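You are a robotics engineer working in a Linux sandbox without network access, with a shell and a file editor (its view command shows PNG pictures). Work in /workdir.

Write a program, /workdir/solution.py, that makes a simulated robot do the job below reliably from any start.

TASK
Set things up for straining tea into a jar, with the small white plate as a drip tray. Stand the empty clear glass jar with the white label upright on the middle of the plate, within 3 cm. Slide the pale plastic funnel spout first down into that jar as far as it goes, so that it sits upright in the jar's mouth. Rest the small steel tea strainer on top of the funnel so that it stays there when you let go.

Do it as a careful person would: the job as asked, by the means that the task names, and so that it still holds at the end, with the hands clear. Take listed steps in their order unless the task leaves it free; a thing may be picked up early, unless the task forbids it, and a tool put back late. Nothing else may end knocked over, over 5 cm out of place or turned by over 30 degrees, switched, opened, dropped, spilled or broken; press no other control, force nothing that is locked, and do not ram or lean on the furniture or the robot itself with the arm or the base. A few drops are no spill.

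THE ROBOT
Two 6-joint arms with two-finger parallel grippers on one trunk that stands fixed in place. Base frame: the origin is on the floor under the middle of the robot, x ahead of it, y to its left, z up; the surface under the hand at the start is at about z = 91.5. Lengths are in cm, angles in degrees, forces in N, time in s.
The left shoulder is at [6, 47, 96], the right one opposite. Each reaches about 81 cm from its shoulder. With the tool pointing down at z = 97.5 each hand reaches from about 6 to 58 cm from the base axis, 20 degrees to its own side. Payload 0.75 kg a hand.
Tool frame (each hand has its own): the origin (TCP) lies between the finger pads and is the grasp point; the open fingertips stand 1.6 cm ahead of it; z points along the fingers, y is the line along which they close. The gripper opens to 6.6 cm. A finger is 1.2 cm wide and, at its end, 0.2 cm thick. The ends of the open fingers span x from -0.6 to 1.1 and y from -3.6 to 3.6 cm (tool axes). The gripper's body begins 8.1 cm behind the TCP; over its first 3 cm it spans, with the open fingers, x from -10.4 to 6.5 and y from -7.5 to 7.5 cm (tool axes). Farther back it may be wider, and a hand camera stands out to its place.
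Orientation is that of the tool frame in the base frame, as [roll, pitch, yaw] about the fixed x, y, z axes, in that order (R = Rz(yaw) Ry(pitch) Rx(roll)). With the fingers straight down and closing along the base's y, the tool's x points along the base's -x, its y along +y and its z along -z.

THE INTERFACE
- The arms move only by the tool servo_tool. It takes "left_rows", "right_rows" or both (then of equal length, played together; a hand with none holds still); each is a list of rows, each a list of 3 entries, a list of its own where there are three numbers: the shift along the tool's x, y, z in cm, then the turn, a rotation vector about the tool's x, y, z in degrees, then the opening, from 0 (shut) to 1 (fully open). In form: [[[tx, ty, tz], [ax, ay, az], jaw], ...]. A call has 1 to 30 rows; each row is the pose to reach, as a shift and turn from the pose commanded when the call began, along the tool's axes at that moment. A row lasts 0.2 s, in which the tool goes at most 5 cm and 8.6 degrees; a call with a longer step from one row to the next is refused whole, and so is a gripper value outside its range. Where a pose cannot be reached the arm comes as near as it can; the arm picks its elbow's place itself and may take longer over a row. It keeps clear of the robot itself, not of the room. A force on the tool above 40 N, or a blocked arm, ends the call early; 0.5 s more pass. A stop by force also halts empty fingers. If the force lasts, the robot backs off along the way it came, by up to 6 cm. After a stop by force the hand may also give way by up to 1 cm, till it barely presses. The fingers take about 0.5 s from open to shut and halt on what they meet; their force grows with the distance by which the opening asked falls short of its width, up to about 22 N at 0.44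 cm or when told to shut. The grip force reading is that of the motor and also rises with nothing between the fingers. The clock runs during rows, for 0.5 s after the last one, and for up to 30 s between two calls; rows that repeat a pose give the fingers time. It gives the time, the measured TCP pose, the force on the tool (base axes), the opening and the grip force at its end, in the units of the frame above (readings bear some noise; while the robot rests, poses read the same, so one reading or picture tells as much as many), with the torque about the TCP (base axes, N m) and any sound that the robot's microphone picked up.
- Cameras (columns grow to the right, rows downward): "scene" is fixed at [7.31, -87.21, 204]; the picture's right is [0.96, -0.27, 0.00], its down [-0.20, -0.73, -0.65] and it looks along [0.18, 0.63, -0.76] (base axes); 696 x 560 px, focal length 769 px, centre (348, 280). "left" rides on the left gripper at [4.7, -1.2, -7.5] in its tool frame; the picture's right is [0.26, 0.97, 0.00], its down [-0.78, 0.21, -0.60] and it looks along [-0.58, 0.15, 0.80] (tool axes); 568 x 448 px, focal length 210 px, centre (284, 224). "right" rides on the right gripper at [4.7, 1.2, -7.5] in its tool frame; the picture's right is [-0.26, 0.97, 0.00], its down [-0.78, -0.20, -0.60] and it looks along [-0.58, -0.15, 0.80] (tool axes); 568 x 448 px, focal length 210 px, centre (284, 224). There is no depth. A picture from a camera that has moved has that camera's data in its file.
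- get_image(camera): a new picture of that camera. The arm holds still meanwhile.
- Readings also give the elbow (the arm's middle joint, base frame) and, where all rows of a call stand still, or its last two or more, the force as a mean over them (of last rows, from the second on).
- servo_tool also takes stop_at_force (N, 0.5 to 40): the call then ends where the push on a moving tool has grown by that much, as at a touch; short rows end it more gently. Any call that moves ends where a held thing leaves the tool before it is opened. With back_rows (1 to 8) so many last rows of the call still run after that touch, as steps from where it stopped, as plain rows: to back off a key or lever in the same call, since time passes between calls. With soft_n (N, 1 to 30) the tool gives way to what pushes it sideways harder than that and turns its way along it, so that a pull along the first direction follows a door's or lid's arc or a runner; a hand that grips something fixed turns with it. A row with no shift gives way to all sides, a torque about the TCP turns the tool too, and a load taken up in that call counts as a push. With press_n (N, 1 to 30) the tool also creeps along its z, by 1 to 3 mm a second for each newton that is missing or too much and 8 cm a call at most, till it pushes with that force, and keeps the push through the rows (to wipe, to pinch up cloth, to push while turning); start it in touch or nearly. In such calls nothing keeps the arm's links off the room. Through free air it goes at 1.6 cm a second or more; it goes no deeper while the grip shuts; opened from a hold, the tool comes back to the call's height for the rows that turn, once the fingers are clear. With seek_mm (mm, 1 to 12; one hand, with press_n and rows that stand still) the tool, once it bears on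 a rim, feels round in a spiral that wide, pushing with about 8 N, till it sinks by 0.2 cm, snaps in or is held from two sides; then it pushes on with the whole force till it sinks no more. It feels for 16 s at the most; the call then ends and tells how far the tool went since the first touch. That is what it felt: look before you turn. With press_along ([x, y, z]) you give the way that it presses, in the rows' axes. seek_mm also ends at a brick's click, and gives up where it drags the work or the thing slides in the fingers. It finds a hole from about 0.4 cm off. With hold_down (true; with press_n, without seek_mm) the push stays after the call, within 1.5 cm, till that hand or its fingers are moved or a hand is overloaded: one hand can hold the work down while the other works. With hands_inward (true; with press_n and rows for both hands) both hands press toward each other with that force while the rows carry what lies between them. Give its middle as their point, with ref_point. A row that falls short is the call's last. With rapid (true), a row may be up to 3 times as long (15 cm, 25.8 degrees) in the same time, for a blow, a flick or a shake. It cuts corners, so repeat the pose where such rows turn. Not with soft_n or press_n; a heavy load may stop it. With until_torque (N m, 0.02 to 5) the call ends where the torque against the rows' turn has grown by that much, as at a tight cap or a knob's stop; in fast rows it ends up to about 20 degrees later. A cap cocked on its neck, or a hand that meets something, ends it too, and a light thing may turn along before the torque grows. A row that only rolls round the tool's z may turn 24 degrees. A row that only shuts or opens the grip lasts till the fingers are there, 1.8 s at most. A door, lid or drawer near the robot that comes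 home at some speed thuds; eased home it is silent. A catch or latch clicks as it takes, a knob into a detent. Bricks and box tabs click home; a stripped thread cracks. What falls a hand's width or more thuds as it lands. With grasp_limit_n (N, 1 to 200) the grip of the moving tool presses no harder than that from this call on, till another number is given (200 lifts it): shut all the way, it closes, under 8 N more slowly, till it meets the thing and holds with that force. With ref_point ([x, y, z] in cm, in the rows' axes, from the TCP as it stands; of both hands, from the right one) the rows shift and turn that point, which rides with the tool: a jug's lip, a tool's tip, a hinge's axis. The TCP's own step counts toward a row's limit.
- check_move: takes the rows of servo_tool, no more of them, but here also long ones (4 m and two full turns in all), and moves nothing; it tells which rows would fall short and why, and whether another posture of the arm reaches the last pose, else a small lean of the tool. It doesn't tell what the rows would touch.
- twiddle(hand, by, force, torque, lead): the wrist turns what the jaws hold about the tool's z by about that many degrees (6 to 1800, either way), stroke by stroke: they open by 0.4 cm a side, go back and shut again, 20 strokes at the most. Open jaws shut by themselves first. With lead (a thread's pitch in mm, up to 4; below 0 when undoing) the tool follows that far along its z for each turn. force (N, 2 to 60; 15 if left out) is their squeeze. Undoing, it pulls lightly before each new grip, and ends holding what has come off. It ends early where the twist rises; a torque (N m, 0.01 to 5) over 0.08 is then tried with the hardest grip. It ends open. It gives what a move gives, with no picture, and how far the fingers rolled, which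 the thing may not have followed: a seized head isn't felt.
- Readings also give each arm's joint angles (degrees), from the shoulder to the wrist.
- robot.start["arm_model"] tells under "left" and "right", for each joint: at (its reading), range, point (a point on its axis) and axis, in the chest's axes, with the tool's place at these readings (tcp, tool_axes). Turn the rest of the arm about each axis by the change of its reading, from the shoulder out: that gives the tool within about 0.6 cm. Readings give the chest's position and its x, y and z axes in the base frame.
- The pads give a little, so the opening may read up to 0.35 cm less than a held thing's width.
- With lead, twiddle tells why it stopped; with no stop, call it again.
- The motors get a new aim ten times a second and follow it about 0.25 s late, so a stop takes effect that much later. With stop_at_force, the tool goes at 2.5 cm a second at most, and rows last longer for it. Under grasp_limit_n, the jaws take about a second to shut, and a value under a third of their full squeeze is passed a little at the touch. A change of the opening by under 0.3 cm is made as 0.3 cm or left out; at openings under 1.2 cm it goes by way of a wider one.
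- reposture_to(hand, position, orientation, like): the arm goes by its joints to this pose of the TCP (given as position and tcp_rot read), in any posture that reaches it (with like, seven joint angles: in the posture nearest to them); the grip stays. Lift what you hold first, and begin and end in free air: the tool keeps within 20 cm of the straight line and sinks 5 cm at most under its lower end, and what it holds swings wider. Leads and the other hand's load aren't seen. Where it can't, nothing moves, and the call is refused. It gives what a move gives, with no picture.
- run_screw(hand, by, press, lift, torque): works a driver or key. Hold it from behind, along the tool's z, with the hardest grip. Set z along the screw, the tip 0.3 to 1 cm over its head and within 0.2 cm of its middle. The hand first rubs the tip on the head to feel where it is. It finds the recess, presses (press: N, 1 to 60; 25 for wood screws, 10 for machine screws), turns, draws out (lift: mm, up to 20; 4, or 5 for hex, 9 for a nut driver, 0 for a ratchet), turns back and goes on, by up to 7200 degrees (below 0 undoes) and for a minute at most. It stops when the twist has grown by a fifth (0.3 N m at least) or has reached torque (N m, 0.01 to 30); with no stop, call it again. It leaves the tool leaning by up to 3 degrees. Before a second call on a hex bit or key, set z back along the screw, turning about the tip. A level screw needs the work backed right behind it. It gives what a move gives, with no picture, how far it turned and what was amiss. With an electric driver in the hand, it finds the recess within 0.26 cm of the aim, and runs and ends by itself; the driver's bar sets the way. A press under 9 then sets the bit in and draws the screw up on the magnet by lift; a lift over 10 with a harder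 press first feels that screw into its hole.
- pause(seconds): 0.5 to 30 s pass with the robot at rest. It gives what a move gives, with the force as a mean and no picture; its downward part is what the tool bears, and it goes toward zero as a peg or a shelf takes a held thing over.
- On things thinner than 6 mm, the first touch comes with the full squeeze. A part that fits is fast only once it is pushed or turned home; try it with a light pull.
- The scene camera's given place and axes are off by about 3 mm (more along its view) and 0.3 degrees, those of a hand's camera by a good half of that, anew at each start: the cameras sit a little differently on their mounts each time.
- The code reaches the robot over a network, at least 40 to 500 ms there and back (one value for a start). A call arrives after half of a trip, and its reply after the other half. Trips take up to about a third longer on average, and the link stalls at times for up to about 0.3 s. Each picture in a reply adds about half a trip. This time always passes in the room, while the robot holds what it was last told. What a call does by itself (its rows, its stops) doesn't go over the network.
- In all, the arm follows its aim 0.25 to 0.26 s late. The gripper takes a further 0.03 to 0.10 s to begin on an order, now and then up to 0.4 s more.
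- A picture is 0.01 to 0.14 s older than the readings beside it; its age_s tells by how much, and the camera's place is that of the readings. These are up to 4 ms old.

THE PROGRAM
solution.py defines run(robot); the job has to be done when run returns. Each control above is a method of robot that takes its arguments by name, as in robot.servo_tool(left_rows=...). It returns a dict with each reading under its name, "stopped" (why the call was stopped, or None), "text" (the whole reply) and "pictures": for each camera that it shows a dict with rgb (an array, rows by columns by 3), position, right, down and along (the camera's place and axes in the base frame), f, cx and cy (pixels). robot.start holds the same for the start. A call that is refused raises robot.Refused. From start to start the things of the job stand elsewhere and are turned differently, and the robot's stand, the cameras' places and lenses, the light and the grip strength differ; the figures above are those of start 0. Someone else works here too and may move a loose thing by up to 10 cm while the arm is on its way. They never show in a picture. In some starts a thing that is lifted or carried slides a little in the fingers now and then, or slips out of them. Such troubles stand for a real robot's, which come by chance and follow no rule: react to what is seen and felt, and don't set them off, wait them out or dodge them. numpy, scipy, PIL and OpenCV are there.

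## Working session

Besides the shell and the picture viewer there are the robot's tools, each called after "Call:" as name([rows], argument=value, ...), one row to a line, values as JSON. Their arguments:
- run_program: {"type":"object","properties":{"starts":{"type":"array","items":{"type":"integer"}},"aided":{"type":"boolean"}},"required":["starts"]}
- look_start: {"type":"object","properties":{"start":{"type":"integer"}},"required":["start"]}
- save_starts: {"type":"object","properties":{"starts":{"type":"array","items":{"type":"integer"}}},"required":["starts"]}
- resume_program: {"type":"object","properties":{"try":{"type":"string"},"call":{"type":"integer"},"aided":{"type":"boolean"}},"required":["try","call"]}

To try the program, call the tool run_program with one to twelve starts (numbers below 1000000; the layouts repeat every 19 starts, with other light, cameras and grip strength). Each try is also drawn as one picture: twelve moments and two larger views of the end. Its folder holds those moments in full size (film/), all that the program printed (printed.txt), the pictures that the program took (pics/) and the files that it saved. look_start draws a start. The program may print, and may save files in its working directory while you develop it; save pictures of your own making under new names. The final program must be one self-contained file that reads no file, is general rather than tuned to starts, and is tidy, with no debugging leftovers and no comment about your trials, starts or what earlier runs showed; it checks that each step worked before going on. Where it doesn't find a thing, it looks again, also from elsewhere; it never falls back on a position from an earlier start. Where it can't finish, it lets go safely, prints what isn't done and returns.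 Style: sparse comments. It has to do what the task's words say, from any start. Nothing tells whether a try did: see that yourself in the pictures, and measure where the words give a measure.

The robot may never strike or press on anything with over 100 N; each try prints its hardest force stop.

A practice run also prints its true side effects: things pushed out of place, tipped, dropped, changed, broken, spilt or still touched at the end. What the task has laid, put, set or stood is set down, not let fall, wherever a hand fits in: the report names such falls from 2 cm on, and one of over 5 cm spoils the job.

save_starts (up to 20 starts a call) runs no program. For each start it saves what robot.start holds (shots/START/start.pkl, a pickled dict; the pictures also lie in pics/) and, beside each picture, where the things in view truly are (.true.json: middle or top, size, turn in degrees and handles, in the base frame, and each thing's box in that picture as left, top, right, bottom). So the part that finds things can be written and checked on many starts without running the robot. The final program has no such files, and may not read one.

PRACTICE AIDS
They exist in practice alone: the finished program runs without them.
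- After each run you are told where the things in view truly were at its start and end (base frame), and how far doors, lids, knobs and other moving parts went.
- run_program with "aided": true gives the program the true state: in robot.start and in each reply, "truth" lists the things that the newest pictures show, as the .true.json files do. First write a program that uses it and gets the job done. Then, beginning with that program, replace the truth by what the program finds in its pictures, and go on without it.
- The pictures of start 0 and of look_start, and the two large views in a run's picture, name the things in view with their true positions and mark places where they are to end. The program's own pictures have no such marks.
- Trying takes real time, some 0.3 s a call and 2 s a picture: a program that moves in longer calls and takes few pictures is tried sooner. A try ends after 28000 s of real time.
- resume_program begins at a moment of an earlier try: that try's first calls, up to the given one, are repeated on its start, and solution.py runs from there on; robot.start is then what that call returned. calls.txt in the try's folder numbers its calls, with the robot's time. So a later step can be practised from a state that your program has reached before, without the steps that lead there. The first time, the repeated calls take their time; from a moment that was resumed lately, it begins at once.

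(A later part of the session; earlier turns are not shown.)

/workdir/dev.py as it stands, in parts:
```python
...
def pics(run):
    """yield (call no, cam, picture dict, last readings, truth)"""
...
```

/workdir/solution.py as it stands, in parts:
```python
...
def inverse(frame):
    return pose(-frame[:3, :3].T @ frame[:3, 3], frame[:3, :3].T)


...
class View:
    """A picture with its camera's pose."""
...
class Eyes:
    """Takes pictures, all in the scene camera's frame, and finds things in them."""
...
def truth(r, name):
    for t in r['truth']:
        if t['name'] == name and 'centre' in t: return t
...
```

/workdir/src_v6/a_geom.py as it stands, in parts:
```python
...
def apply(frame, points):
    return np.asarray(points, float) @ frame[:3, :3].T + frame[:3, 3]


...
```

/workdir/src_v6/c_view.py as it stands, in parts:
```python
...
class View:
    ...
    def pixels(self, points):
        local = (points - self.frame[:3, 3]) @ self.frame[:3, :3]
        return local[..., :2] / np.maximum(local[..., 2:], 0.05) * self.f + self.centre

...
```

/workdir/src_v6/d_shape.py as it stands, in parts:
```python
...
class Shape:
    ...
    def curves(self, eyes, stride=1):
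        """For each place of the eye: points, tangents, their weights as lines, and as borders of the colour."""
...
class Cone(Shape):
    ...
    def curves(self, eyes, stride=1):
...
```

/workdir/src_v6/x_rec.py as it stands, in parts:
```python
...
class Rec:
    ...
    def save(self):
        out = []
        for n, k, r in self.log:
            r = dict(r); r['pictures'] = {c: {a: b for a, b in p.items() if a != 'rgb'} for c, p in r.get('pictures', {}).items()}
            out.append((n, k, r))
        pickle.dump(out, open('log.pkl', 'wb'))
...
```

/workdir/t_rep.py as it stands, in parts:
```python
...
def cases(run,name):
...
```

```bash
cd /workdir; python3 t_sag.py | grep ^045 | tr -d "'"; grep -v "^  pic" runs/045_start28/log.txt | cut -c1-190 | sed -n 18,75p
```

```text
045_start10    l z 102.59 lean 48 F 32.9 o [0.54, 0.51, 0.51] 0.51 tilt [3, 5] ez [-0.09] dz [0.17] 
045_start116   l z 102.14 lean 27 F 32.8 o [0.4, 0.4, 0.4] 0.4 tilt [2, 2] ez [0.11] dz [0.23] 
045_start135   l z 102.25 lean 27 F 27.0 o [0.44, 0.42, 0.42] 0.44 tilt [2, 2] ez [0.01] dz [-0.15] 
045_start17    l z 101.73 lean 43 F 19.6 o [0.46, 0.44, 0.44] 0.44 tilt [6, 1] ez [0.51] dz [0.2] 
045_start24    l z 102.12 lean 19 F 33.2 o [0.42, 0.42, 0.42] 0.42 tilt [0, 1] ez [0.16] dz [0.24] 
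045_start28    l z 101.78 lean 34 F 33.1 o [0.4, 0.4, 0.4] 0.4 tilt [3, 2] ez [-0.42] dz [0.17] 
045_start5     l z 101.73 lean 19 F 33.4 o [0.35, 0.35, 0.35] 0.35 tilt [3, 1] ez [-0.02] dz [0.11] 
PLAN jar left [-0.15 -3.4  10.79] z [ 0.48 -0.26 -0.84] 5.1 0s
go 23 left t65.9 n1 [ 44.12  16.23 108.93] err [-0.17  0.07 -0.84] slack 10.3 F [ 14. -12.   6.] o 6.59  
  search True [0.7, 0.63, 0.04, 0.01, -0.0, 0.0] [0.35 0.35] jar [47.15 17.51 91.18] yaw -6 up [-1. -1.] ask 2 | d [-0.15 -0.21  0.18] yaw 179.0 tilt 0 2s
  follow True 0.35 [0.35] jar [47.19 17.52 91.14] yaw -6 up [-1. -1.] ask 2 | d [-0.11 -0.2   0.14] yaw 179.0 tilt 0
go 27 left t71.8 n1 [ 46.59  14.74 105.94] err [ 0.04 -0.19  0.01] slack 8.7 F [-10.   9.  -4.] o 2.79  
  search True [0.7, 0.69, 0.05, 0.0, -0.06, -0.1] [0.32 0.38] jar [47.07 17.34 91.16] yaw 0 up [-1. -0.] ask 1 | d [-0.19 -0.28  0.16] yaw 179.0 tilt 0 2s
  follow True 0.32 [0.32] jar [47.06 17.33 91.17] yaw 0 up [-1. -0.] ask 1 | d [-0.2  -0.29  0.17] yaw 179.0 tilt 0
go 30 left t76.8 n2 [ 46.87  13.93 101.75] err [ 0.05  0.03 -0.21] slack 7.4 F [ 1. -0.  6.] o 2.79  
go 32 left t78.9 n1 [ 46.85  13.95 101.54] err [ 0.03  0.05 -0.42] slack 7.4 F [ 8. -7. -3.] o 2.79  
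GRIP 33 left 0 0.4 33.1
go 34 left t82.3 n1 [ 46.82  13.85 105.97] err [ 0.1  -0.15 -0.42] slack 9.6 F [  2.   0. -11.] o 0.4  
  in_hand True 0.3 [0.3] 0.3 jar [47.14 17.57 95.37] yaw -2 up [ 1. -1.] ask 1 | d [ 0.22 -0.19 -0.24] yaw -180.0 tilt 3
go 36 right t89.7 n1 [ 32.21 -11.88 114.77] err [-0.06 -0.22 -0.09] slack 10.0 F [ -9. -10.  -9.] o 6.59  
go 38 left t94.8 n1 [ 39.87  -3.7  106.32] err [0.16 0.06 0.06] slack 2.0 F [-13.  21. -11.] o 0.4  
  in_hand True 0.26 [0.26] 0.25 jar [40.89 -0.18 95.76] yaw -8 up [-0. -1.] ask 1 | d [ 0.07 -0.34 -0.24] yaw 172.0 tilt 2
  in_hand True 0.5 [ 0.25 -0.05  0.3 ] 0.5 jar [40.61 -0.03 95.94] yaw -6 up [-0. -1.] ask 1 | d [-0.2  -0.23 -0.06] yaw 172.0 tilt 2
  follow True 1.67 [0.4  0.44 0.83] plate [40.84 -0.36 90.88] yaw 0 up [-0.  1.] ask 1 | d [-0.17 -0.34 -0.12] yaw -90.0 tilt 0
go 42 left t103.9 n2 [ 39.81  -3.83 102.13] err [-0.01 -0.02  0.44] slack 4.5 F [  9. -20.   8.] o 0.4  
GRIP 43 left 0.42 2.79 0.0
go 44 left t107.1 n1 [ 39.77  -2.42 106.68] err [ 0.11 -0.18 -1.1 ] slack 3.2 F [-0. -1. -7.] o 2.79  
go 45 left t110.0 n1 [ 32.53  11.38 115.28] err [0.07 0.34 0.43] slack 9.6 F [  8. -13.   6.] o 6.59  
  follow True 1.83 [0.71 0.43 0.69] plate [40.78 -0.35 90.9 ] yaw 0 up [-1.  1.] ask 1 | d [-0.23 -0.34 -0.1 ] yaw -90.0 tilt 0
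  follow True 1.09 [0.39 0.28 0.42] jar [40.86 -0.19 91.71] yaw -11 up [-0. -1.] ask 1 | d [-0.15 -0.34  0.11] yaw 167.0 tilt 0
go 49 left t119.4 n1 [ 17.95  60.3  109.51] err [-0.05  0.3  -0.49] slack 6.1 F [ -2.  -5. -10.] o 6.59  
go 50 right t122.6 n1 [ 37.9  -19.25 122.8 ] err [ 0.06 -0.05  0.07] slack 2.4 F [-6. -7. -7.] o 6.59  
  search True [1.36, 1.36, 1.36, 1.35, 0.42, 0.05] [0.49 0.87] funnel [ 45.74 -18.34 105.98] yaw -0 up [ 0. -0.] ask 0 | d [-0.28 -0.32  0.18] yaw -90.0 tilt 0 2s
PLAN funnel right [-4.28 -1.56 -0.45] z [ 0.25  0.28 -0.93] 5.3 1s
go 53 right t131.4 n1 [ 38.86 -21.69 113.43] err [-0.07  0.09 -0.49] slack 10.0 F [13. 11.  9.] o 6.59  
  search True [1.61, 1.61, 1.59, 1.36, 0.04, 0.03] [0.76 0.84] funnel [ 45.96 -18.37 106.01] yaw -0 up [ 1. -0.] ask 1 | d [-0.2  -0.33  0.21] yaw -90.0 tilt 0 2s
  follow True 0.78 [0.78] funnel [ 45.93 -18.45 106.14] yaw -0 up [ 1. -0.] ask 1 | d [-0.23 -0.41  0.34] yaw -90.0 tilt 0
go 56 right t136.2 n1 [ 40.49 -20.53 109.98] err [ 0.1  -0.02  0.22] slack 10.9 F [-0. -0.  5.] o 3.3  
  search True [1.6, 1.6, 1.59, -0.05, -0.15, -0.16] [0.77 0.83] funnel [ 46.   -18.33 106.01] yaw 0 up [ 1. -1.] ask 1 | d [-0.14 -0.23  0.21] yaw -90.0 tilt 0 2s
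  follow True 0.78 [0.78] funnel [ 46.03 -18.39 106.05] yaw 0 up [ 1. -1.] ask 1 | d [-0.11 -0.28  0.25] yaw -90.0 tilt 0
go 59 right t142.1 n2 [ 41.54 -20.03 105.65] err [-0.21 -0.08 -0.01] slack 12.1 F [1. 2. 8.] o 3.3  
go 60 right t143.2 n1 [ 41.73 -19.91 105.53] err [-0.02  0.04 -0.13] slack 12.1 F [-13.  -9.  -8.] o 3.3  
GRIP 61 right 0 0.4 32.9
go 62 right t147.3 n1 [ 41.8  -20.03 115.65] err [-0.05 -0.14  0.1 ] slack 5.9 F [-15.  -9. -14.] o 0.4  
  in_hand True 0.53 [0.53] 0.53 funnel [ 46.39 -19.42 116.43] yaw -5 up [ 2. -8.] ask 8 | d [-0.15 -0.46  0.3 ] yaw -101.0 tilt 9
go 64 left t154.9 n1 [ 32.61  11.61 114.35] err [ 0.2   0.57 -0.5 ] slack 9.5 F [-9.  9. -6.] o 6.59  
go 66 right t160.2 n5 [ 35.7   -4.18 115.44] err [ 0.31  0.38 -1.35] slack 2.2 F [15. 22. 16.] o 0.4  
  in_hand True 0.58 [0.58] 0.56 funnel [ 39.87  -1.91 116.67] yaw 16 up [-5. -8.] ask 9 | d [0.33 0.06 0.26] yaw -80.0 tilt 9
  in_hand True 1.83 [0.2  0.87 0.76] 1.83 funnel [ 39.14  -1.96 116.62] yaw 18 up [-6. -6.] ask 8 | d [-0.27 -0.18  0.19] yaw -80.0 tilt 9
  follow True 0.53 [0.23 0.1  0.2 ] jar [41.13 -0.2  91.94] yaw -12 up [-0. -1.] ask 1 | d [ 0.12 -0.35  0.34] yaw 167.0 tilt 0
go 72 right t173.9 n3 [ 38.24  -3.23 108.47] err [0.1  0.06 0.12] slack 1.9 F [-18. -22. -14.] o 0.38  
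  in_hand True 0.65 [0.65] 0.65 funnel [ 41.98   0.14 108.94] yaw 27 up [ 1. -3.] ask 3 | d [0.35 0.25 0.05] yaw -69.0 tilt 1
  in_hand True 1.57 [0.33 0.69 0.55] 1.57 funnel [ 41.11  -0.03 109.22] yaw 31 up [ 0. -2.] ask 2 | d [-0.35  0.05  0.32] yaw -69.0 tilt 2
  follow True 0.33 [-0.16  0.23  0.26] jar [40.88 -0.17 91.79] yaw -11 up [-0. -1.] ask 1 | d [-0.12 -0.32  0.19] yaw 167.0 tilt 0
go 76 right t183.5 n2 [ 37.82  -3.21 106.02] err [-0.11  0.21  0.12] slack 3.1 F [-2. -2.  5.] o 0.38  
GRIP 77 right 0.5 3.28 0.0
go 78 right t186.6 n1 [ 36.56  -4.44 110.18] err [ 0.16 -0.23 -0.44] slack 1.7 F [-0. -2. -9.] o 3.28  
go 79 right t192.1 n1 [ 32.15 -11.88 115.08] err [-0.18 -0.19  0.23] slack 10.3 F [10. 12.  9.] o 6.57  
  follow True 1.64 [0.62 0.48 0.54] plate [40.78 -0.34 90.93] yaw -0 up [-1.  1.] ask 1 | d [-0.23 -0.33 -0.07] yaw -90.0 tilt 0
  follow True 1.13 [0.43 0.21 0.49] jar [40.8  -0.14 91.89] yaw -12 up [ 1. -1.] ask 1 | d [-0.13 -0.32  0.29] yaw 167.0 tilt 0
  follow True 2.07 [0.78 0.79 0.5 ] funnel [ 40.86  -0.34 106.46] yaw 31 up [-1. -1.] ask 1 | d [-0.27 -0.36  0.07] yaw -70.0 tilt 1
go 83 right t202.8 n1 [ 17.87 -60.36 109.43] err [-0.13 -0.36 -0.57] slack 6.7 F [-4.  7. -7.] o 6.57  
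go 84 left t205.6 n1 [ 33.92  22.22 113.07] err [-0.02 -0.05  0.3 ] slack 6.6 F [-12.   9. -12.] o 6.59  
  search True [0.93, 0.93, 0.92, 0.92, 0.31, 0.29] [0.47 0.46] strainer [34.41 20.95 94.8 ] yaw -98 up [ 2. 15.] ask 1 | d [-0.18  0.08  0.01] yaw -96.0 tilt 0 2s
PLAN strainer left [-8.   0.   0.6] z [-0.06 -0.51 -0.86] 5.1 0s
```

```bash
cd /workdir && grep -v "^  pic" runs/045_start28/log.txt | cut -c1-180 | sed -n 76,112p
```

```text
go 87 left t211.3 n1 [ 35.93  33.33 100.78] err [-0.07 -0.03 -0.14] slack 8.5 F [-0. -3.  4.] o 6.59  
  search True [0.48, 0.47, 0.19, 0.18, 0.17, 0.16] [0.42 0.05] strainer [34.31 20.97 94.6 ] yaw -97 up [-0. 14.] ask 2 | d [-0.31  0.14 -0.09] yaw -96.0 tilt 0 2s
  follow True 0.42 [0.42] strainer [34.32 21.   94.61] yaw -97 up [-0. 14.] ask 2 | d [-0.31  0.18 -0.08] yaw -96.0 tilt 0
go 90 left t215.7 n1 [35.28 30.94 96.76] err [-0.11  0.01 -0.1 ] slack 6.7 F [2. 1. 7.] o 4.6  
  search True [0.43, 0.42, 0.37, 0.36, 0.34, 0.3] [0.39 0.04] strainer [34.3  20.94 94.51] yaw -97 up [-0. 14.] ask 2 | d [-0.34  0.12 -0.15] yaw -96.0 tilt 0 1s
  follow True 0.39 [0.39] strainer [34.29 20.95 94.51] yaw -97 up [-0. 14.] ask 2 | d [-0.34  0.13 -0.15] yaw -96.0 tilt 0
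go 93 left t220.2 n2 [35.22 28.77 93.35] err [-0.   -0.03  0.19] slack 5.9 F [1. 2. 6.] o 4.6  
go 94 left t221.3 n1 [35.24 28.77 93.15] err [ 0.02 -0.03 -0.01] slack 5.9 F [2. 1. 6.] o 4.6  
GRIP 95 left 0 1.68 33.1
go 96 left t224.5 n1 [35.42 28.73 96.88] err [ 0.18 -0.05 -0.18] slack 7.0 F [  1.  -2. -10.] o 1.68  
  in_hand True 0.28 [0.28] 0.28 strainer [34.52 20.89 98.23] yaw -97 up [-4. 13.] ask 6 | d [-0.11  0.11 -0.08] yaw -97.0 tilt 3
go 98 right t231.9 n1 [ 33.48 -10.68 120.52] err [ 0.24 -0.23 -0.5 ] slack 5.8 F [-10. -12. -14.] o 6.57  
go 100 left t239.8 n5 [ 38.29   7.07 110.94] err [ 0.03  0.04 -0.22] slack 4.2 F [-13.  15. -11.] o 1.68  
  in_hand False 0.03 [0.03] 0.08 strainer [ 40.77  -0.2  111.13] yaw -70 up [-2.  4.] ask 10 | d [ 0.14 -0.52  3.78] yaw -77.0 tilt 52
  in_hand False -0.18 [ 0.01 -0.18 -0.02] 0.14 strainer [ 40.77  -0.2  111.13] yaw -70 up [-2.  4.] ask 10 | d [ 0.14 -0.52  3.68] yaw -77.0 tilt 52
!! MISHAP in check_hold the strainer cannot be made out in the fingers
go 105 left t253.3 n5 [34.14 28.5  95.07] err [-0.01 -0.06 -0.16] slack 5.1 F [0. 1. 8.] o 1.68  
go 106 left t256.4 n8 [34.08 28.31 93.86] err [-0.08 -0.2   0.73] slack 4.6 F [-13.   9.   9.] o 1.68  
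GRIP 107 left 0.7 4.58 0.0
go 108 left t259.5 n1 [33.69 30.84 98.93] err [0.   0.03 0.4 ] slack 5.6 F [ 1. -1. -9.] o 4.58  
go 109 left t262.1 n1 [ 32.08  10.77 114.27] err [-0.33 -0.28 -0.59] slack 9.4 F [-6. 12. -9.] o 6.57  
go 110 right t263.5 n1 [ 32.34 -11.55 114.3 ] err [ 0.01  0.12 -0.55] slack 10.0 F [10. 13.  9.] o 6.57  
  follow True 1.68 [0.73 0.38 0.57] plate [40.76 -0.34 90.95] yaw -0 up [-0.  1.] ask 1 | d [-0.25 -0.33 -0.05] yaw -90.0 tilt 0
  follow True 0.94 [0.38 0.23 0.33] jar [40.83 -3.02 91.99] yaw 4 up [ 0. -1.] ask 1 | d [-0.22 -0.3   0.39] yaw -172.0 tilt 0
  follow True 2.02 [0.67 0.75 0.6 ] funnel [ 40.84  -3.15 106.48] yaw 31 up [-0.  1.] ask 1 | d [-0.31 -0.34  0.08] yaw -51.0 tilt 1
go 114 right t274.3 n1 [ 17.92 -60.43 109.21] err [-0.08 -0.43 -0.79] slack 6.7 F [ -5.   7. -10.] o 6.57  
go 115 left t277.0 n1 [ 35.37  22.11 115.24] err [-0.    0.05  0.32] slack 5.4 F [-11.  10. -12.] o 6.57  
go 117 left t280.9 n1 [ 34.47  20.94 114.85] err [ 0.16 -0.02 -0.08] slack 5.3 F [-11.  12. -12.] o 6.57  
  search True [1.33, 1.32, 1.31, 1.3, 1.29, 1.29] [0.39 0.5  0.43] strainer [35.85 20.05 94.88] yaw -77 up [-10.  12.] ask 7 | d [-0.4   0.05  0.2 ] yaw -78.0 tilt 3 4s
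go 120 left t289.4 n1 [ 18.06  59.61 109.6 ] err [ 0.06 -0.39 -0.4 ] slack 6.1 F [-4. -7. -8.] o 6.57  
go 121 right t293.8 n1 [ 33.29  -6.06 113.87] err [-0.12 -0.02 -0.75] slack 3.0 F [-10. -22. -14.] o 6.57  
  search True [0.6, 0.6, 0.59, 0.07, -0.11, -0.19] [0.25 0.35] jar [40.94 -2.98 92.13] yaw 3 up [-0. -1.] ask 1 | d [-0.19 -0.27  0.52] yaw -172.0 tilt 0 2s
!! MISHAP in advance the jar cannot be moved under its load
  search True [0.65, 0.63, 0.61, 0.07, -0.13, -0.15] [0.29 0.35] jar [40.93 -2.96 92.12] yaw 3 up [-0. -1.] ask 1 | d [-0.21 -0.26  0.52] yaw -172.0 tilt 0 2s
!! MISHAP in advance the jar cannot be moved under its load
  search True [0.65, 0.58, 0.08, -0.11, -0.14, -0.15] [0.27 0.38] jar [40.88 -2.95 91.99] yaw -1 up [-1. -2.] ask 2 | d [-0.28 -0.35  0.39] yaw -172.0 tilt 0 2s
!! MISHAP in advance the jar cannot be moved under its load
```

View /workdir/runs/045_start28/film.png

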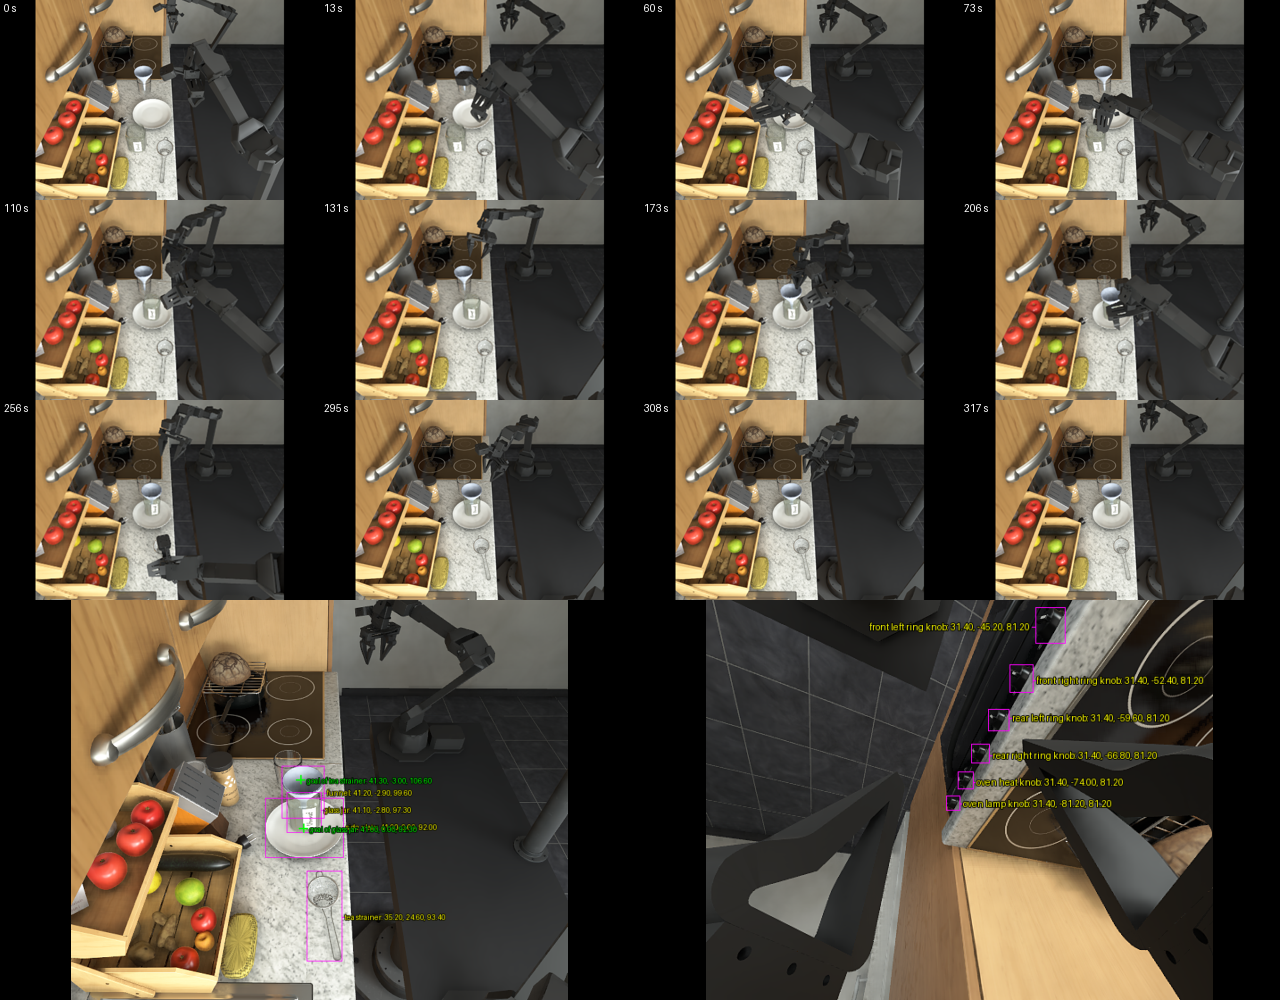

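```bash
cd /workdir && grep -v "^  pic" runs/045_start17/log.txt | cut -c1-180 | sed -n 25,96p
```

```text
go 30 left t82.7 n2 [ 51.87  14.32 102.5 ] err [0.08 0.11 0.54] slack 5.6 F [ 5. -3. 12.] o 2.79  
go 32 left t85.3 n1 [ 51.83  14.31 102.47] err [0.04 0.1  0.51] slack 5.6 F [-4.  7. 12.] o 2.77  
GRIP 33 left 0 0.46 19.6
go 36 left t92.1 n1 [ 51.6   13.97 106.97] err [ 0.   -0.04 -0.  ] slack 7.7 F [ 10. -10.  -3.] o 0.44  
  in_hand True 0.21 [0.21] 0.21 jar [52.53 17.81 96.59] yaw -6 up [-3. -4.] ask 5 | d [0.51 0.54 0.27] yaw -96.0 tilt 6
go 38 right t100.2 n1 [ 37.25 -10.67 113.83] err [ 0.05 -0.33 -1.02] slack 10.1 F [-8. -7. -3.] o 6.6  
go 40 left t105.5 n1 [ 45.48  -2.7  106.35] err [ 0.21 -0.12  0.13] slack 2.3 F [-7. 10. -4.] o 0.44  
  in_hand True 0.28 [0.28] 0.29 jar [46.54  0.02 95.96] yaw -21 up [-1.  1.] ask 1 | d [0.24 0.43 0.26] yaw -111.0 tilt 1
  in_hand True 0.39 [0.18 0.   0.21] 0.42 jar [46.87  0.3  95.61] yaw -22 up [-1. -0.] ask 1 | d [ 0.55  0.65 -0.09] yaw -111.0 tilt 1
  follow True 1.63 [0.38 0.67 0.58] plate [46.47  0.43 90.92] yaw 0 up [-1.  1.] ask 1 | d [ 0.45  0.44 -0.08] yaw -90.0 tilt 0
go 44 left t115.2 n2 [ 45.34  -2.72 102.53] err [-0.01  0.    0.38] slack 3.9 F [ 14. -22.  11.] o 0.44  
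GRIP 45 left 0.42 2.74 0.1
go 46 left t118.8 n1 [ 45.48  -1.28 106.54] err [ 0.1  -0.17 -1.34] slack 2.9 F [-1.  1. -9.] o 2.74  
go 47 left t121.6 n1 [ 37.03  11.5  115.18] err [-0.16  0.39  0.33] slack 10.1 F [ 10. -16.   8.] o 6.6  
  follow True 1.9 [0.62 0.68 0.6 ] plate [46.42  0.47 91.  ] yaw 0 up [-1.  0.] ask 1 | d [ 0.41  0.47 -0.  ] yaw -90.0 tilt 0
  follow True 0.88 [0.43 0.27 0.18] jar [45.96  0.28 91.81] yaw -26 up [ 1. -0.] ask 1 | d [0.42 0.43 0.21] yaw -114.0 tilt 0
go 51 left t132.3 n1 [ 17.94  60.8  109.94] err [-0.06  0.8  -0.06] slack 6.8 F [ -4.  -7. -11.] o 6.6  
go 52 right t135.5 n1 [ 41.98 -18.27 122.06] err [ 0.08 -0.01  0.12] slack 2.3 F [-14. -14. -18.] o 6.6  
  search True [1.34, 1.34, 1.34, 1.2, 0.03, -0.17] [0.71 0.63] funnel [ 51.23 -17.8  105.96] yaw -0 up [ 0. -1.] ask 1 | d [0.23 0.32 0.16] yaw -90.0 tilt 0 2s
PLAN funnel right [-0.79 -4.48 -0.45] z [ 0.39  0.27 -0.88] 4.6 1s
go 55 right t142.7 n1 [ 48.35 -25.1  112.99] err [ 0.1  -0.06 -0.58] slack 7.3 F [17.  8. 11.] o 6.6  
  search True [0.68, 0.68, 0.67, 0.59, 0.42, 0.05] [0.67 0.  ] funnel [ 51.03 -17.93 105.94] yaw -0 up [-1. -1.] ask 1 | d [0.14 0.18 0.14] yaw -90.0 tilt 0 2s
  follow True 0.67 [0.67] funnel [ 51.04 -17.92 105.95] yaw -0 up [-1. -1.] ask 1 | d [0.14 0.19 0.15] yaw -90.0 tilt 0
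go 59 right t150.0 n1 [ 50.01 -23.82 109.19] err [ 0.06  0.06 -0.14] slack 9.0 F [-16.  -7. -10.] o 3.3  
  search True [0.56, 0.55, 0.52, 0.18, 0.03, 0.03] [0.56 0.  ] funnel [ 51.1  -17.97 105.87] yaw -0 up [2. 2.] ask 3 | d [-0.19 -0.17  0.08] yaw -90.0 tilt 0 2s
  follow True 0.56 [0.56] funnel [ 51.09 -17.98 105.89] yaw -0 up [2. 2.] ask 3 | d [-0.19 -0.19  0.1 ] yaw -90.0 tilt 0
go 62 right t156.6 n2 [ 50.3  -22.4  105.66] err [0.02 0.08 0.05] slack 8.9 F [2. 0. 8.] o 3.3  
go 64 right t159.2 n1 [ 50.22 -22.5  105.33] err [-0.06 -0.02 -0.28] slack 8.9 F [-6. -3. -8.] o 3.3  
GRIP 65 right 0 0.31 20.2
go 66 right t163.8 n1 [ 50.22 -22.61 115.56] err [-0.01 -0.11  0.18] slack 2.8 F [-19. -10. -16.] o 0.32  
  in_hand True 0.37 [0.37] 0.35 funnel [ 50.86 -18.01 115.13] yaw 1 up [-3. 12.] ask 13 | d [ 0.03 -1.89 -1.1 ] yaw -84.0 tilt 6
go 68 left t171.9 n1 [ 37.14  11.19 114.47] err [-0.01  0.05 -0.39] slack 10.1 F [-11.  13.  -8.] o 6.6  
go 70 right t178.8 n5 [ 43.63  -6.37 117.11] err [ 0.01 -0.02 -0.07] slack 3.6 F [18. 18. 14.] o 0.27  
  in_hand True 0.31 [0.31] 0.3 funnel [ 44.35  -1.92 118.9 ] yaw -0 up [-6. -7.] ask 9 | d [-0.07 -2.12 -1.42] yaw -81.0 tilt 29
  in_hand False 0.09 [ 0.32 -0.28  0.04] 0.54 funnel [ 44.35  -1.92 118.9 ] yaw -0 up [-6. -7.] ask 9 | d [ 0.03 -2.12 -1.42] yaw -81.0 tilt 30
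  follow True 0.99 [0.4  0.43 0.15] jar [45.98  0.26 91.72] yaw -21 up [ 1. -0.] ask 1 | d [0.45 0.42 0.12] yaw -114.0 tilt 0
go 76 right t193.8 n3 [ 45.5   -4.07 107.89] err [ 0.    0.11 -0.08] slack 4.2 F [ 6.  6. 10.] o 0.31  
  in_hand True 0.32 [0.32] 0.36 funnel [ 46.11   0.22 108.48] yaw 2 up [ 1. -0.] ask 1 | d [-0.31 -2.65 -1.82] yaw -82.0 tilt 27
  in_hand False 0.08 [ 0.32 -0.24 -0.01] 1.06 funnel [ 46.11   0.22 108.48] yaw 2 up [ 1. -0.] ask 1 | d [-0.41 -2.65 -1.82] yaw -82.0 tilt 28
  follow True 0.66 [0.32 0.26 0.08] jar [45.43 -1.06 91.78] yaw -24 up [ 1. -0.] ask 1 | d [0.4  0.39 0.18] yaw -110.0 tilt 0
go 80 right t204.5 n2 [ 44.87  -5.56 106.42] err [ 0.02 -0.13  0.42] slack 6.6 F [-3. -1.  7.] o 0.49  
go 81 right t205.8 n1 [ 44.9   -5.45 106.15] err [ 0.05 -0.02  0.15] slack 6.6 F [-11. -11.  -1.] o 0.56  
GRIP 82 right 0.5 3.33 0.0
go 83 right t210.5 n1 [ 44.77  -8.04 109.26] err [ 0.22  0.13 -1.63] slack 5.7 F [-0.  1. -8.] o 3.33  
go 84 right t215.2 n1 [ 36.99 -10.56 115.01] err [-0.27 -0.26  0.16] slack 10.0 F [11. 13.  9.] o 6.6  
  follow True 1.52 [0.62 0.35 0.54] plate [46.39  0.42 90.96] yaw 0 up [-1.  0.] ask 1 | d [ 0.37  0.43 -0.04] yaw -90.0 tilt 0
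  follow True 0.57 [0.13 0.22 0.21] jar [45.04 -2.14 91.8 ] yaw -22 up [ 1. -1.] ask 1 | d [0.35 0.48 0.2 ] yaw -109.0 tilt 0
  follow False 0.1 [-0.08  0.03  0.15] funnel [ 45.63  -1.18 106.73] yaw -0 up [ 0. -0.] ask 0 | d [-0.59 -3.48 -4.47] yaw -58.0 tilt 72
go 88 left t227.3 n1 [ 17.86  59.57 109.24] err [-0.14 -0.43 -0.76] slack 6.8 F [ -5.  -7. -12.] o 6.6  
go 89 right t230.1 n1 [ 37.88  -3.69 113.65] err [-0.16  0.12  0.43] slack 1.5 F [-13. -22. -16.] o 6.6  
go 91 right t234.4 n1 [ 43.48  -8.99 113.25] err [ 0.05 -0.08  0.03] slack 1.8 F [-20. -14. -16.] o 6.6  
  search False [0.4, 0.31, 0.3, 0.14, 0.1, 0.08] [-0.03  0.4   0.03] funnel [ 45.63  -1.18 106.73] yaw -0 up [ 0. -0.] ask 0 | d [-0.59 -3.48 -4.47] yaw -58.0 tilt 72 8s
go 94 right t250.2 n1 [ 18.08 -59.84 109.79] err [ 0.08  0.16 -0.21] slack 5.4 F [-4.  8. -9.] o 6.6  
go 95 left t254.0 n1 [ 36.12  30.2  115.66] err [ 0.08 -0.   -0.  ] slack 7.1 F [-11.   8. -13.] o 6.6  
go 97 left t257.1 n1 [ 41.28  19.64 115.81] err [ 0.1  -0.05  0.14] slack 2.5 F [-17.  16. -17.] o 6.6  
go 99 left t260.2 n1 [ 35.85  10.08 114.18] err [-0.02 -0.02 -0.63] slack 3.7 F [ 10. -13.   9.] o 6.6  
go 101 left t266.0 n1 [ 17.89  60.42 109.2 ] err [-0.11  0.42 -0.8 ] slack 6.7 F [-4. -9. -9.] o 6.6  
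go 102 right t269.9 n1 [ 36.16 -29.37 115.45] err [ 0.1  -0.04 -0.22] slack 6.6 F [-10.  -7. -12.] o 6.6  
go 104 right t273.0 n1 [ 41.11 -18.82 115.52] err [-0.1  -0.03 -0.14] slack 2.7 F [-15. -14. -16.] o 6.6  
go 106 right t276.1 n1 [ 36.    -9.19 113.87] err [ 0.1   0.03 -0.94] slack 3.5 F [ 9. 11. 10.] o 6.6  
go 108 right t282.2 n1 [ 17.82 -60.12 109.93] err [-0.18 -0.12 -0.07] slack 5.5 F [-4.  8. -8.] o 6.6  
  search True [0.68, 0.45, 0.42, 0.36, 0.35, 0.2] [ 0.    0.13 -0.01  0.    0.05 -0.04  0.54] funnel [ 44.8   -3.14 106.58] yaw -0 up [-23.  -1.] ask 24 | d [ 1.33 -5.28 -4.05] yaw
go 110 right t314.2 n1 [ 37.72  -5.34 113.42] err [ 0.18 -0.53 -1.  ] slack 1.6 F [-12. -22. -16.] o 6.6  
  search True [0.45, 0.44, 0.12, 0.12, 0.09, 0.09] [0.26 0.19] jar [45.22 -2.25 91.83] yaw -27 up [-0. -0.] ask 0 | d [0.39 0.41 0.23] yaw -109.0 tilt 0 1s
PLAN jar -inf 0s
!! MISHAP in take the jar is out of reach
  search True [0.5, 0.5, 0.12, 0.12, 0.11, 0.03] [0.29 0.21] jar [45.23 -2.2  91.88] yaw -27 up [-0. -1.] ask 1 | d [0.4  0.43 0.28] yaw -109.0 tilt 0 2s
PLAN jar -inf 0s
!! MISHAP in take the jar is out of reach
  search True [0.5, 0.5, 0.12, 0.12, 0.12, 0.1] [0.29 0.21] jar [45.24 -2.2  91.81] yaw -27 up [-0. -1.] ask 1 | d [0.42 0.43 0.21] yaw -109.0 tilt 0 2s
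PLAN jar -inf 0s
!! MISHAP in take the jar is out of reach
```

```bash
cd /workdir
nproc; free -g | head -2; cat > t_replay.py <<'EOF'
"""Replays a logged run offline with its own solution.py; saves the in_hand cases."""
import sys,pickle,glob,os,types,numpy as np,cv2
cv2.setNumThreads(1)
from PIL import Image
class Done(BaseException): pass
class Fake:
    class Refused(Exception): pass
    def __init__(s,run):
        s.L=pickle.load(open(run+'/log.pkl','rb')); s.i=0; s.start=s.L[0][2]
        s.pics=[f for f in sorted(glob.glob(run+'/pics/*.png')) if not os.path.basename(f).startswith('000')]; s.p=0; s.truth={}
    def __getattr__(s,name):
        def f(**k):
            s.i+=1
            if s.i>=len(s.L): raise Done
            n,kk,r=s.L[s.i]
            if n!=name: print('diverged',s.i,n,name); raise Done
            for t in r.get('truth',[]):
                if 'centre' in t: s.truth[t['name']]=dict(t,call=s.i)
            if n=='get_image':
                c=k['camera']; fn=s.pics[s.p]; s.p+=1
                assert fn.endswith(c+'.png'),(fn,c)
                r=dict(r); r['pictures']={c:dict(r['pictures'][c],rgb=np.array(Image.open(fn).convert('RGB')),file=fn)}
            return r
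        return f
def load(run):
    src=open(run+'/solution.py').read().split('\nimport pickle\nclass Rec')[0]
    m=types.ModuleType('m'); exec(src,m.__dict__); return m
NAMES={'plate':'side plate','jar':'glass jar','funnel':'funnel','strainer':'tea strainer'}
if __name__=='__main__':
    run=sys.argv[1]; m=load(run); rb=Fake(run); cases=[]
    vi=m.View.__init__
    def init(s,pic,*a,**k): vi(s,pic,*a,**k); s.pic={x:y for x,y in pic.items() if x!='rgb'}
    m.View.__init__=init
    ih=m.Eyes.in_hand
    def in_hand(s,hold,views,freedom):
        grip=hold.grip; ok=ih(s,hold,views,freedom)
        cases.append(dict(run=run,call=rb.i,name=hold.thing.name,grip=grip,tool=hold.arm.tool,side=hold.arm.side,opening=hold.arm.opening,freedom=freedom,ok=ok,out=hold.thing.pose,first=m.inverse(hold.origin)@hold.taken_at,
            views=[dict(pic=v.pic,frame=v.frame,free=np.packbits(v.free>0.5)) for v in views],truth=rb.truth.get(NAMES[hold.thing.name])))
        return ok
    m.Eyes.in_hand=in_hand
    try: m.run(rb)
    except Done: pass
    os.makedirs('cases',exist_ok=True); pickle.dump(cases,open('cases/'+os.path.basename(run)+'.pkl','wb')); print(run,rb.i,len(rb.L),len(cases))
EOF
export OMP_NUM_THREADS=1 OPENBLAS_NUM_THREADS=1; time (ls -d runs/045_* runs/033_* runs/028_* | xargs -P 4 -n 1 python3 t_replay.py 2>&1 | tail -40)
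```

```text
2
               total        used        free      shared  buff/cache   available
Mem:               3           0           3           0           0           3
Still running in the background as job /tmp/bash_jobs.1000/40c8f2044f8c (pid 672).
```

```bash
cd /workdir && grep -v "^  pic" runs/045_start17/log.txt | head -0; ls runs/045_start17/pics | grep png | tr '\n' ' ' | cut -c500-1100; ls cases; cat /tmp/bash_jobs.1000/40c8f2044f8c/stdout
```

```text
ft.png 098_scene.png 105_left.png 106_right.png 107_scene.png 111_right.png 113_right.png 114_scene.png 118_left.png 120_left.png 122_left.png 126_right.png 128_right.png 130_right.png 133_scene.png 136_right.png 137_scene.png 138_right.png 139_scene.png 140_right.png 141_scene.png 142_right.png 143_scene.png 144_right.png 145_scene.png 146_right.png 147_scene.png 148_right.png 149_scene.png 
033_start40.pkl
033_start41.pkl
033_start42.pkl
033_start43.pkl
033_start44.pkl
033_start46.pkl
033_start47.pkl
2
               total        used        free      shared  buff/cache   available
Mem:               3           0           3           0           0           3
```

```bash
cd /workdir && tail -25 /tmp/bash_jobs.1000/40c8f2044f8c/stdout; cat > t_cases.py <<'EOF'
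import pickle,glob,numpy as np,sys,types,cv2
from PIL import Image
cv2.setNumThreads(1)
np.set_printoptions(precision=2,suppress=True,linewidth=200)
def module(parts='a_geom b_arm c_view d_shape e_things f_job'):
    m=types.ModuleType('m'); exec('\n'.join(open(f'src/{p}.py').read() for p in parts.split()),m.__dict__); return m
CEN={'jar':[0,0,5.7],'funnel':[0,0,-6.8],'strainer':[-4.88,0,-.08]}
def views(m,c):
    out=[]
    for d in c['views']:
        v=m.View(dict(d['pic'],rgb=np.array(Image.open(d['pic']['file']).convert('RGB')))); v.frame=d['frame']
        v.free=np.unpackbits(d['free'])[:v.free.size].reshape(v.free.shape).astype(np.float32); out.append(v)
    return out
def err(m,c,pose):
    t=c['truth']
    return (m.apply(pose,CEN[c['name']])-t['centre']) if t else np.zeros(3)
def every(pat='*'):
    return [c for f in sorted(glob.glob(f'cases/{pat}.pkl')) for c in pickle.load(open(f,'rb'))]
if __name__=='__main__':
    m=module()
    C=every(); print(len(C))
    for c in C:
        e=err(m,c,c['out'])
        if np.linalg.norm(e)>1.0 or not c['ok']: print(c['run'][5:],c['call'],c['name'],len(c['views']),c['ok'],e,c['truth']['tilt'],c['call']-c['truth']['call'],c['views'][0]['pic']['file'][-14:])
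EOF
python3 t_cases.py
```

```text
runs/045_start135 114 115 13
Trying again: the jar is out of reach.
Trying again: the jar is out of reach.
Trying again: the jar is out of reach.
Trying again: the jar is out of reach.
Trying again: the jar is out of reach.
Trying again: the jar is out of reach.
Stopping: the jar is out of reach.
Not done: the jar does not stand on the middle of the plate.
Not done: the funnel does not sit upright in the jar.
Not done: the strainer does not rest on the upright funnel.
runs/045_start17 125 126 8
runs/045_start24 117 118 13
runs/045_start5 115 116 13
Trying again: the strainer cannot be made out in the fingers.
Trying again: the jar cannot be moved under its load.
Trying again: the jar cannot be moved under its load.
Trying again: the jar cannot be moved under its load.
Trying again: the jar cannot be moved under its load.
Trying again: the jar cannot be moved under its load.
Trying again: the jar cannot be moved under its load.
Stopping: the jar cannot be moved under its load.
Not done: the jar does not stand on the middle of the plate.
Not done: the strainer does not rest on the upright funnel.
runs/045_start28 136 137 11
188
033_start40 93 strainer 1 True [0.16 0.95 0.43] 28 0 s/111_left.png
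033_start42 103 funnel 1 True [-0.15 -1.58  0.5 ] 9 0 /120_right.png
033_start46 36 jar 1 True [-0.19 -1.27 -0.18] 8 0 s/045_left.png
033_start46 38 jar 1 True [-0.15 -1.26  0.02] 8 0 s/047_left.png
033_start46 42 jar 1 True [-0.2  -1.02 -0.05] 1 0 s/053_left.png
033_start46 121 strainer 1 True [-0.01 -0.85 -0.77] 17 0 s/143_left.png
033_start47 47 jar 1 True [ 0.78 -0.95  0.16] 5 0 s/057_left.png
033_start47 79 funnel 1 True [-0.03 -1.05 -0.25] 9 0 /097_right.png
033_start47 83 funnel 1 True [ 0.05 -1.09 -0.22] 1 0 /101_right.png
045_start10 54 jar 1 True [0.94 0.46 0.17] 3 0 s/070_left.png
045_start10 116 strainer 1 True [0.71 1.21 0.04] 2 0 s/138_left.png
045_start10 120 strainer 1 True [0.8  0.74 0.01] 3 0 s/143_left.png
045_start10 122 strainer 3 True [ 0.87  0.59 -0.02] 3 0 s/143_left.png
045_start10 126 strainer 1 True [0.74 0.91 0.08] 8 0 s/149_left.png
045_start10 128 strainer 3 True [0.77 0.77 0.06] 8 0 s/149_left.png
045_start10 131 strainer 1 True [0.74 0.85 0.05] 16 0 s/154_left.png
045_start17 67 funnel 1 True [ 0.03 -1.89 -1.1 ] 6 0 /083_right.png
045_start17 71 funnel 1 True [-0.07 -2.12 -1.42] 29 0 /088_right.png
045_start17 73 funnel 3 False [ 0.03 -2.12 -1.42] 30 0 /088_right.png
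045_start17 77 funnel 1 True [-0.31 -2.65 -1.82] 27 0 /096_right.png
045_start17 79 funnel 3 False [-0.41 -2.65 -1.82] 28 0 /096_right.png
045_start24 35 jar 1 True [1.48 0.07 0.22] 0 0 s/042_left.png
045_start24 38 jar 1 True [1.33 0.14 0.38] 1 0 s/046_left.png
045_start24 40 jar 3 True [1.37 0.21 0.34] 1 0 s/046_left.png
045_start24 62 funnel 1 True [1.1  0.02 0.29] 2 0 /076_right.png
045_start24 68 funnel 3 True [1.12 0.31 0.15] 8 0 /081_right.png
045_start24 71 funnel 1 True [1.06 0.04 0.09] 1 0 /087_right.png
045_start24 73 funnel 3 True [1.2  0.21 0.05] 1 0 /087_right.png
045_start24 95 strainer 1 True [1.58 0.38 0.04] 1 0 s/113_left.png
045_start24 100 strainer 1 True [ 1.55  0.45 -0.41] 10 0 s/119_left.png
045_start24 102 strainer 3 True [ 1.45  0.34 -0.07] 10 0 s/119_left.png
045_start24 105 strainer 1 True [ 1.36  0.49 -0.29] 17 0 s/124_left.png
045_start24 107 strainer 3 True [ 1.2   0.28 -0.58] 17 0 s/124_left.png
045_start28 101 strainer 1 False [ 0.14 -0.52  3.78] 52 0 s/122_left.png
045_start28 103 strainer 3 False [ 0.14 -0.52  3.68] 52 0 s/122_left.png
```

```bash
cd /workdir && cat > t_show.py <<'EOF'
from t_cases import *
def draw(m,v,shape,poses):
    im=np.ascontiguousarray(v.rgb.copy())
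    for pose,col in zip(poses,((255,0,0),(0,255,0),(0,120,255))):
        eye=m.apply(m.inverse(pose),v.frame[:3,3])
        p,t,l,b=shape.curves(np.float32([eye]))
        px=v.pixels(m.apply(pose,p[0][l[0]>0]))
        for x,y in px:
            if abs(x)<2000 and abs(y)<2000: cv2.circle(im,(int(x),int(y)),1,col,-1)
    return cv2.resize(im,(454,358),interpolation=cv2.INTER_AREA)
def sheet(ims,cols=3):
    while len(ims)%cols: ims.append(ims[0]*0)
    Image.fromarray(np.vstack([np.hstack(ims[i:i+cols]) for i in range(0,len(ims),cols)])).save('pics/m.png')
if __name__=='__main__':
    m=module(); S={'jar':m.JAR,'funnel':m.FUNNEL,'strainer':m.STRAINER}; ims=[]
    for a in sys.argv[1:]:
        run,call=a.split(':')
        for c in every(run):
            if c['call']==int(call): ims+=[draw(m,v,S[c['name']],[c['tool']@m.inverse(c['grip']),c['out']]) for v in views(m,c)]
    sheet(ims)
EOF
python3 t_show.py 045_start17:73 045_start28:103 045_start17:67 045_start28:97
```

```text
(no output)
```

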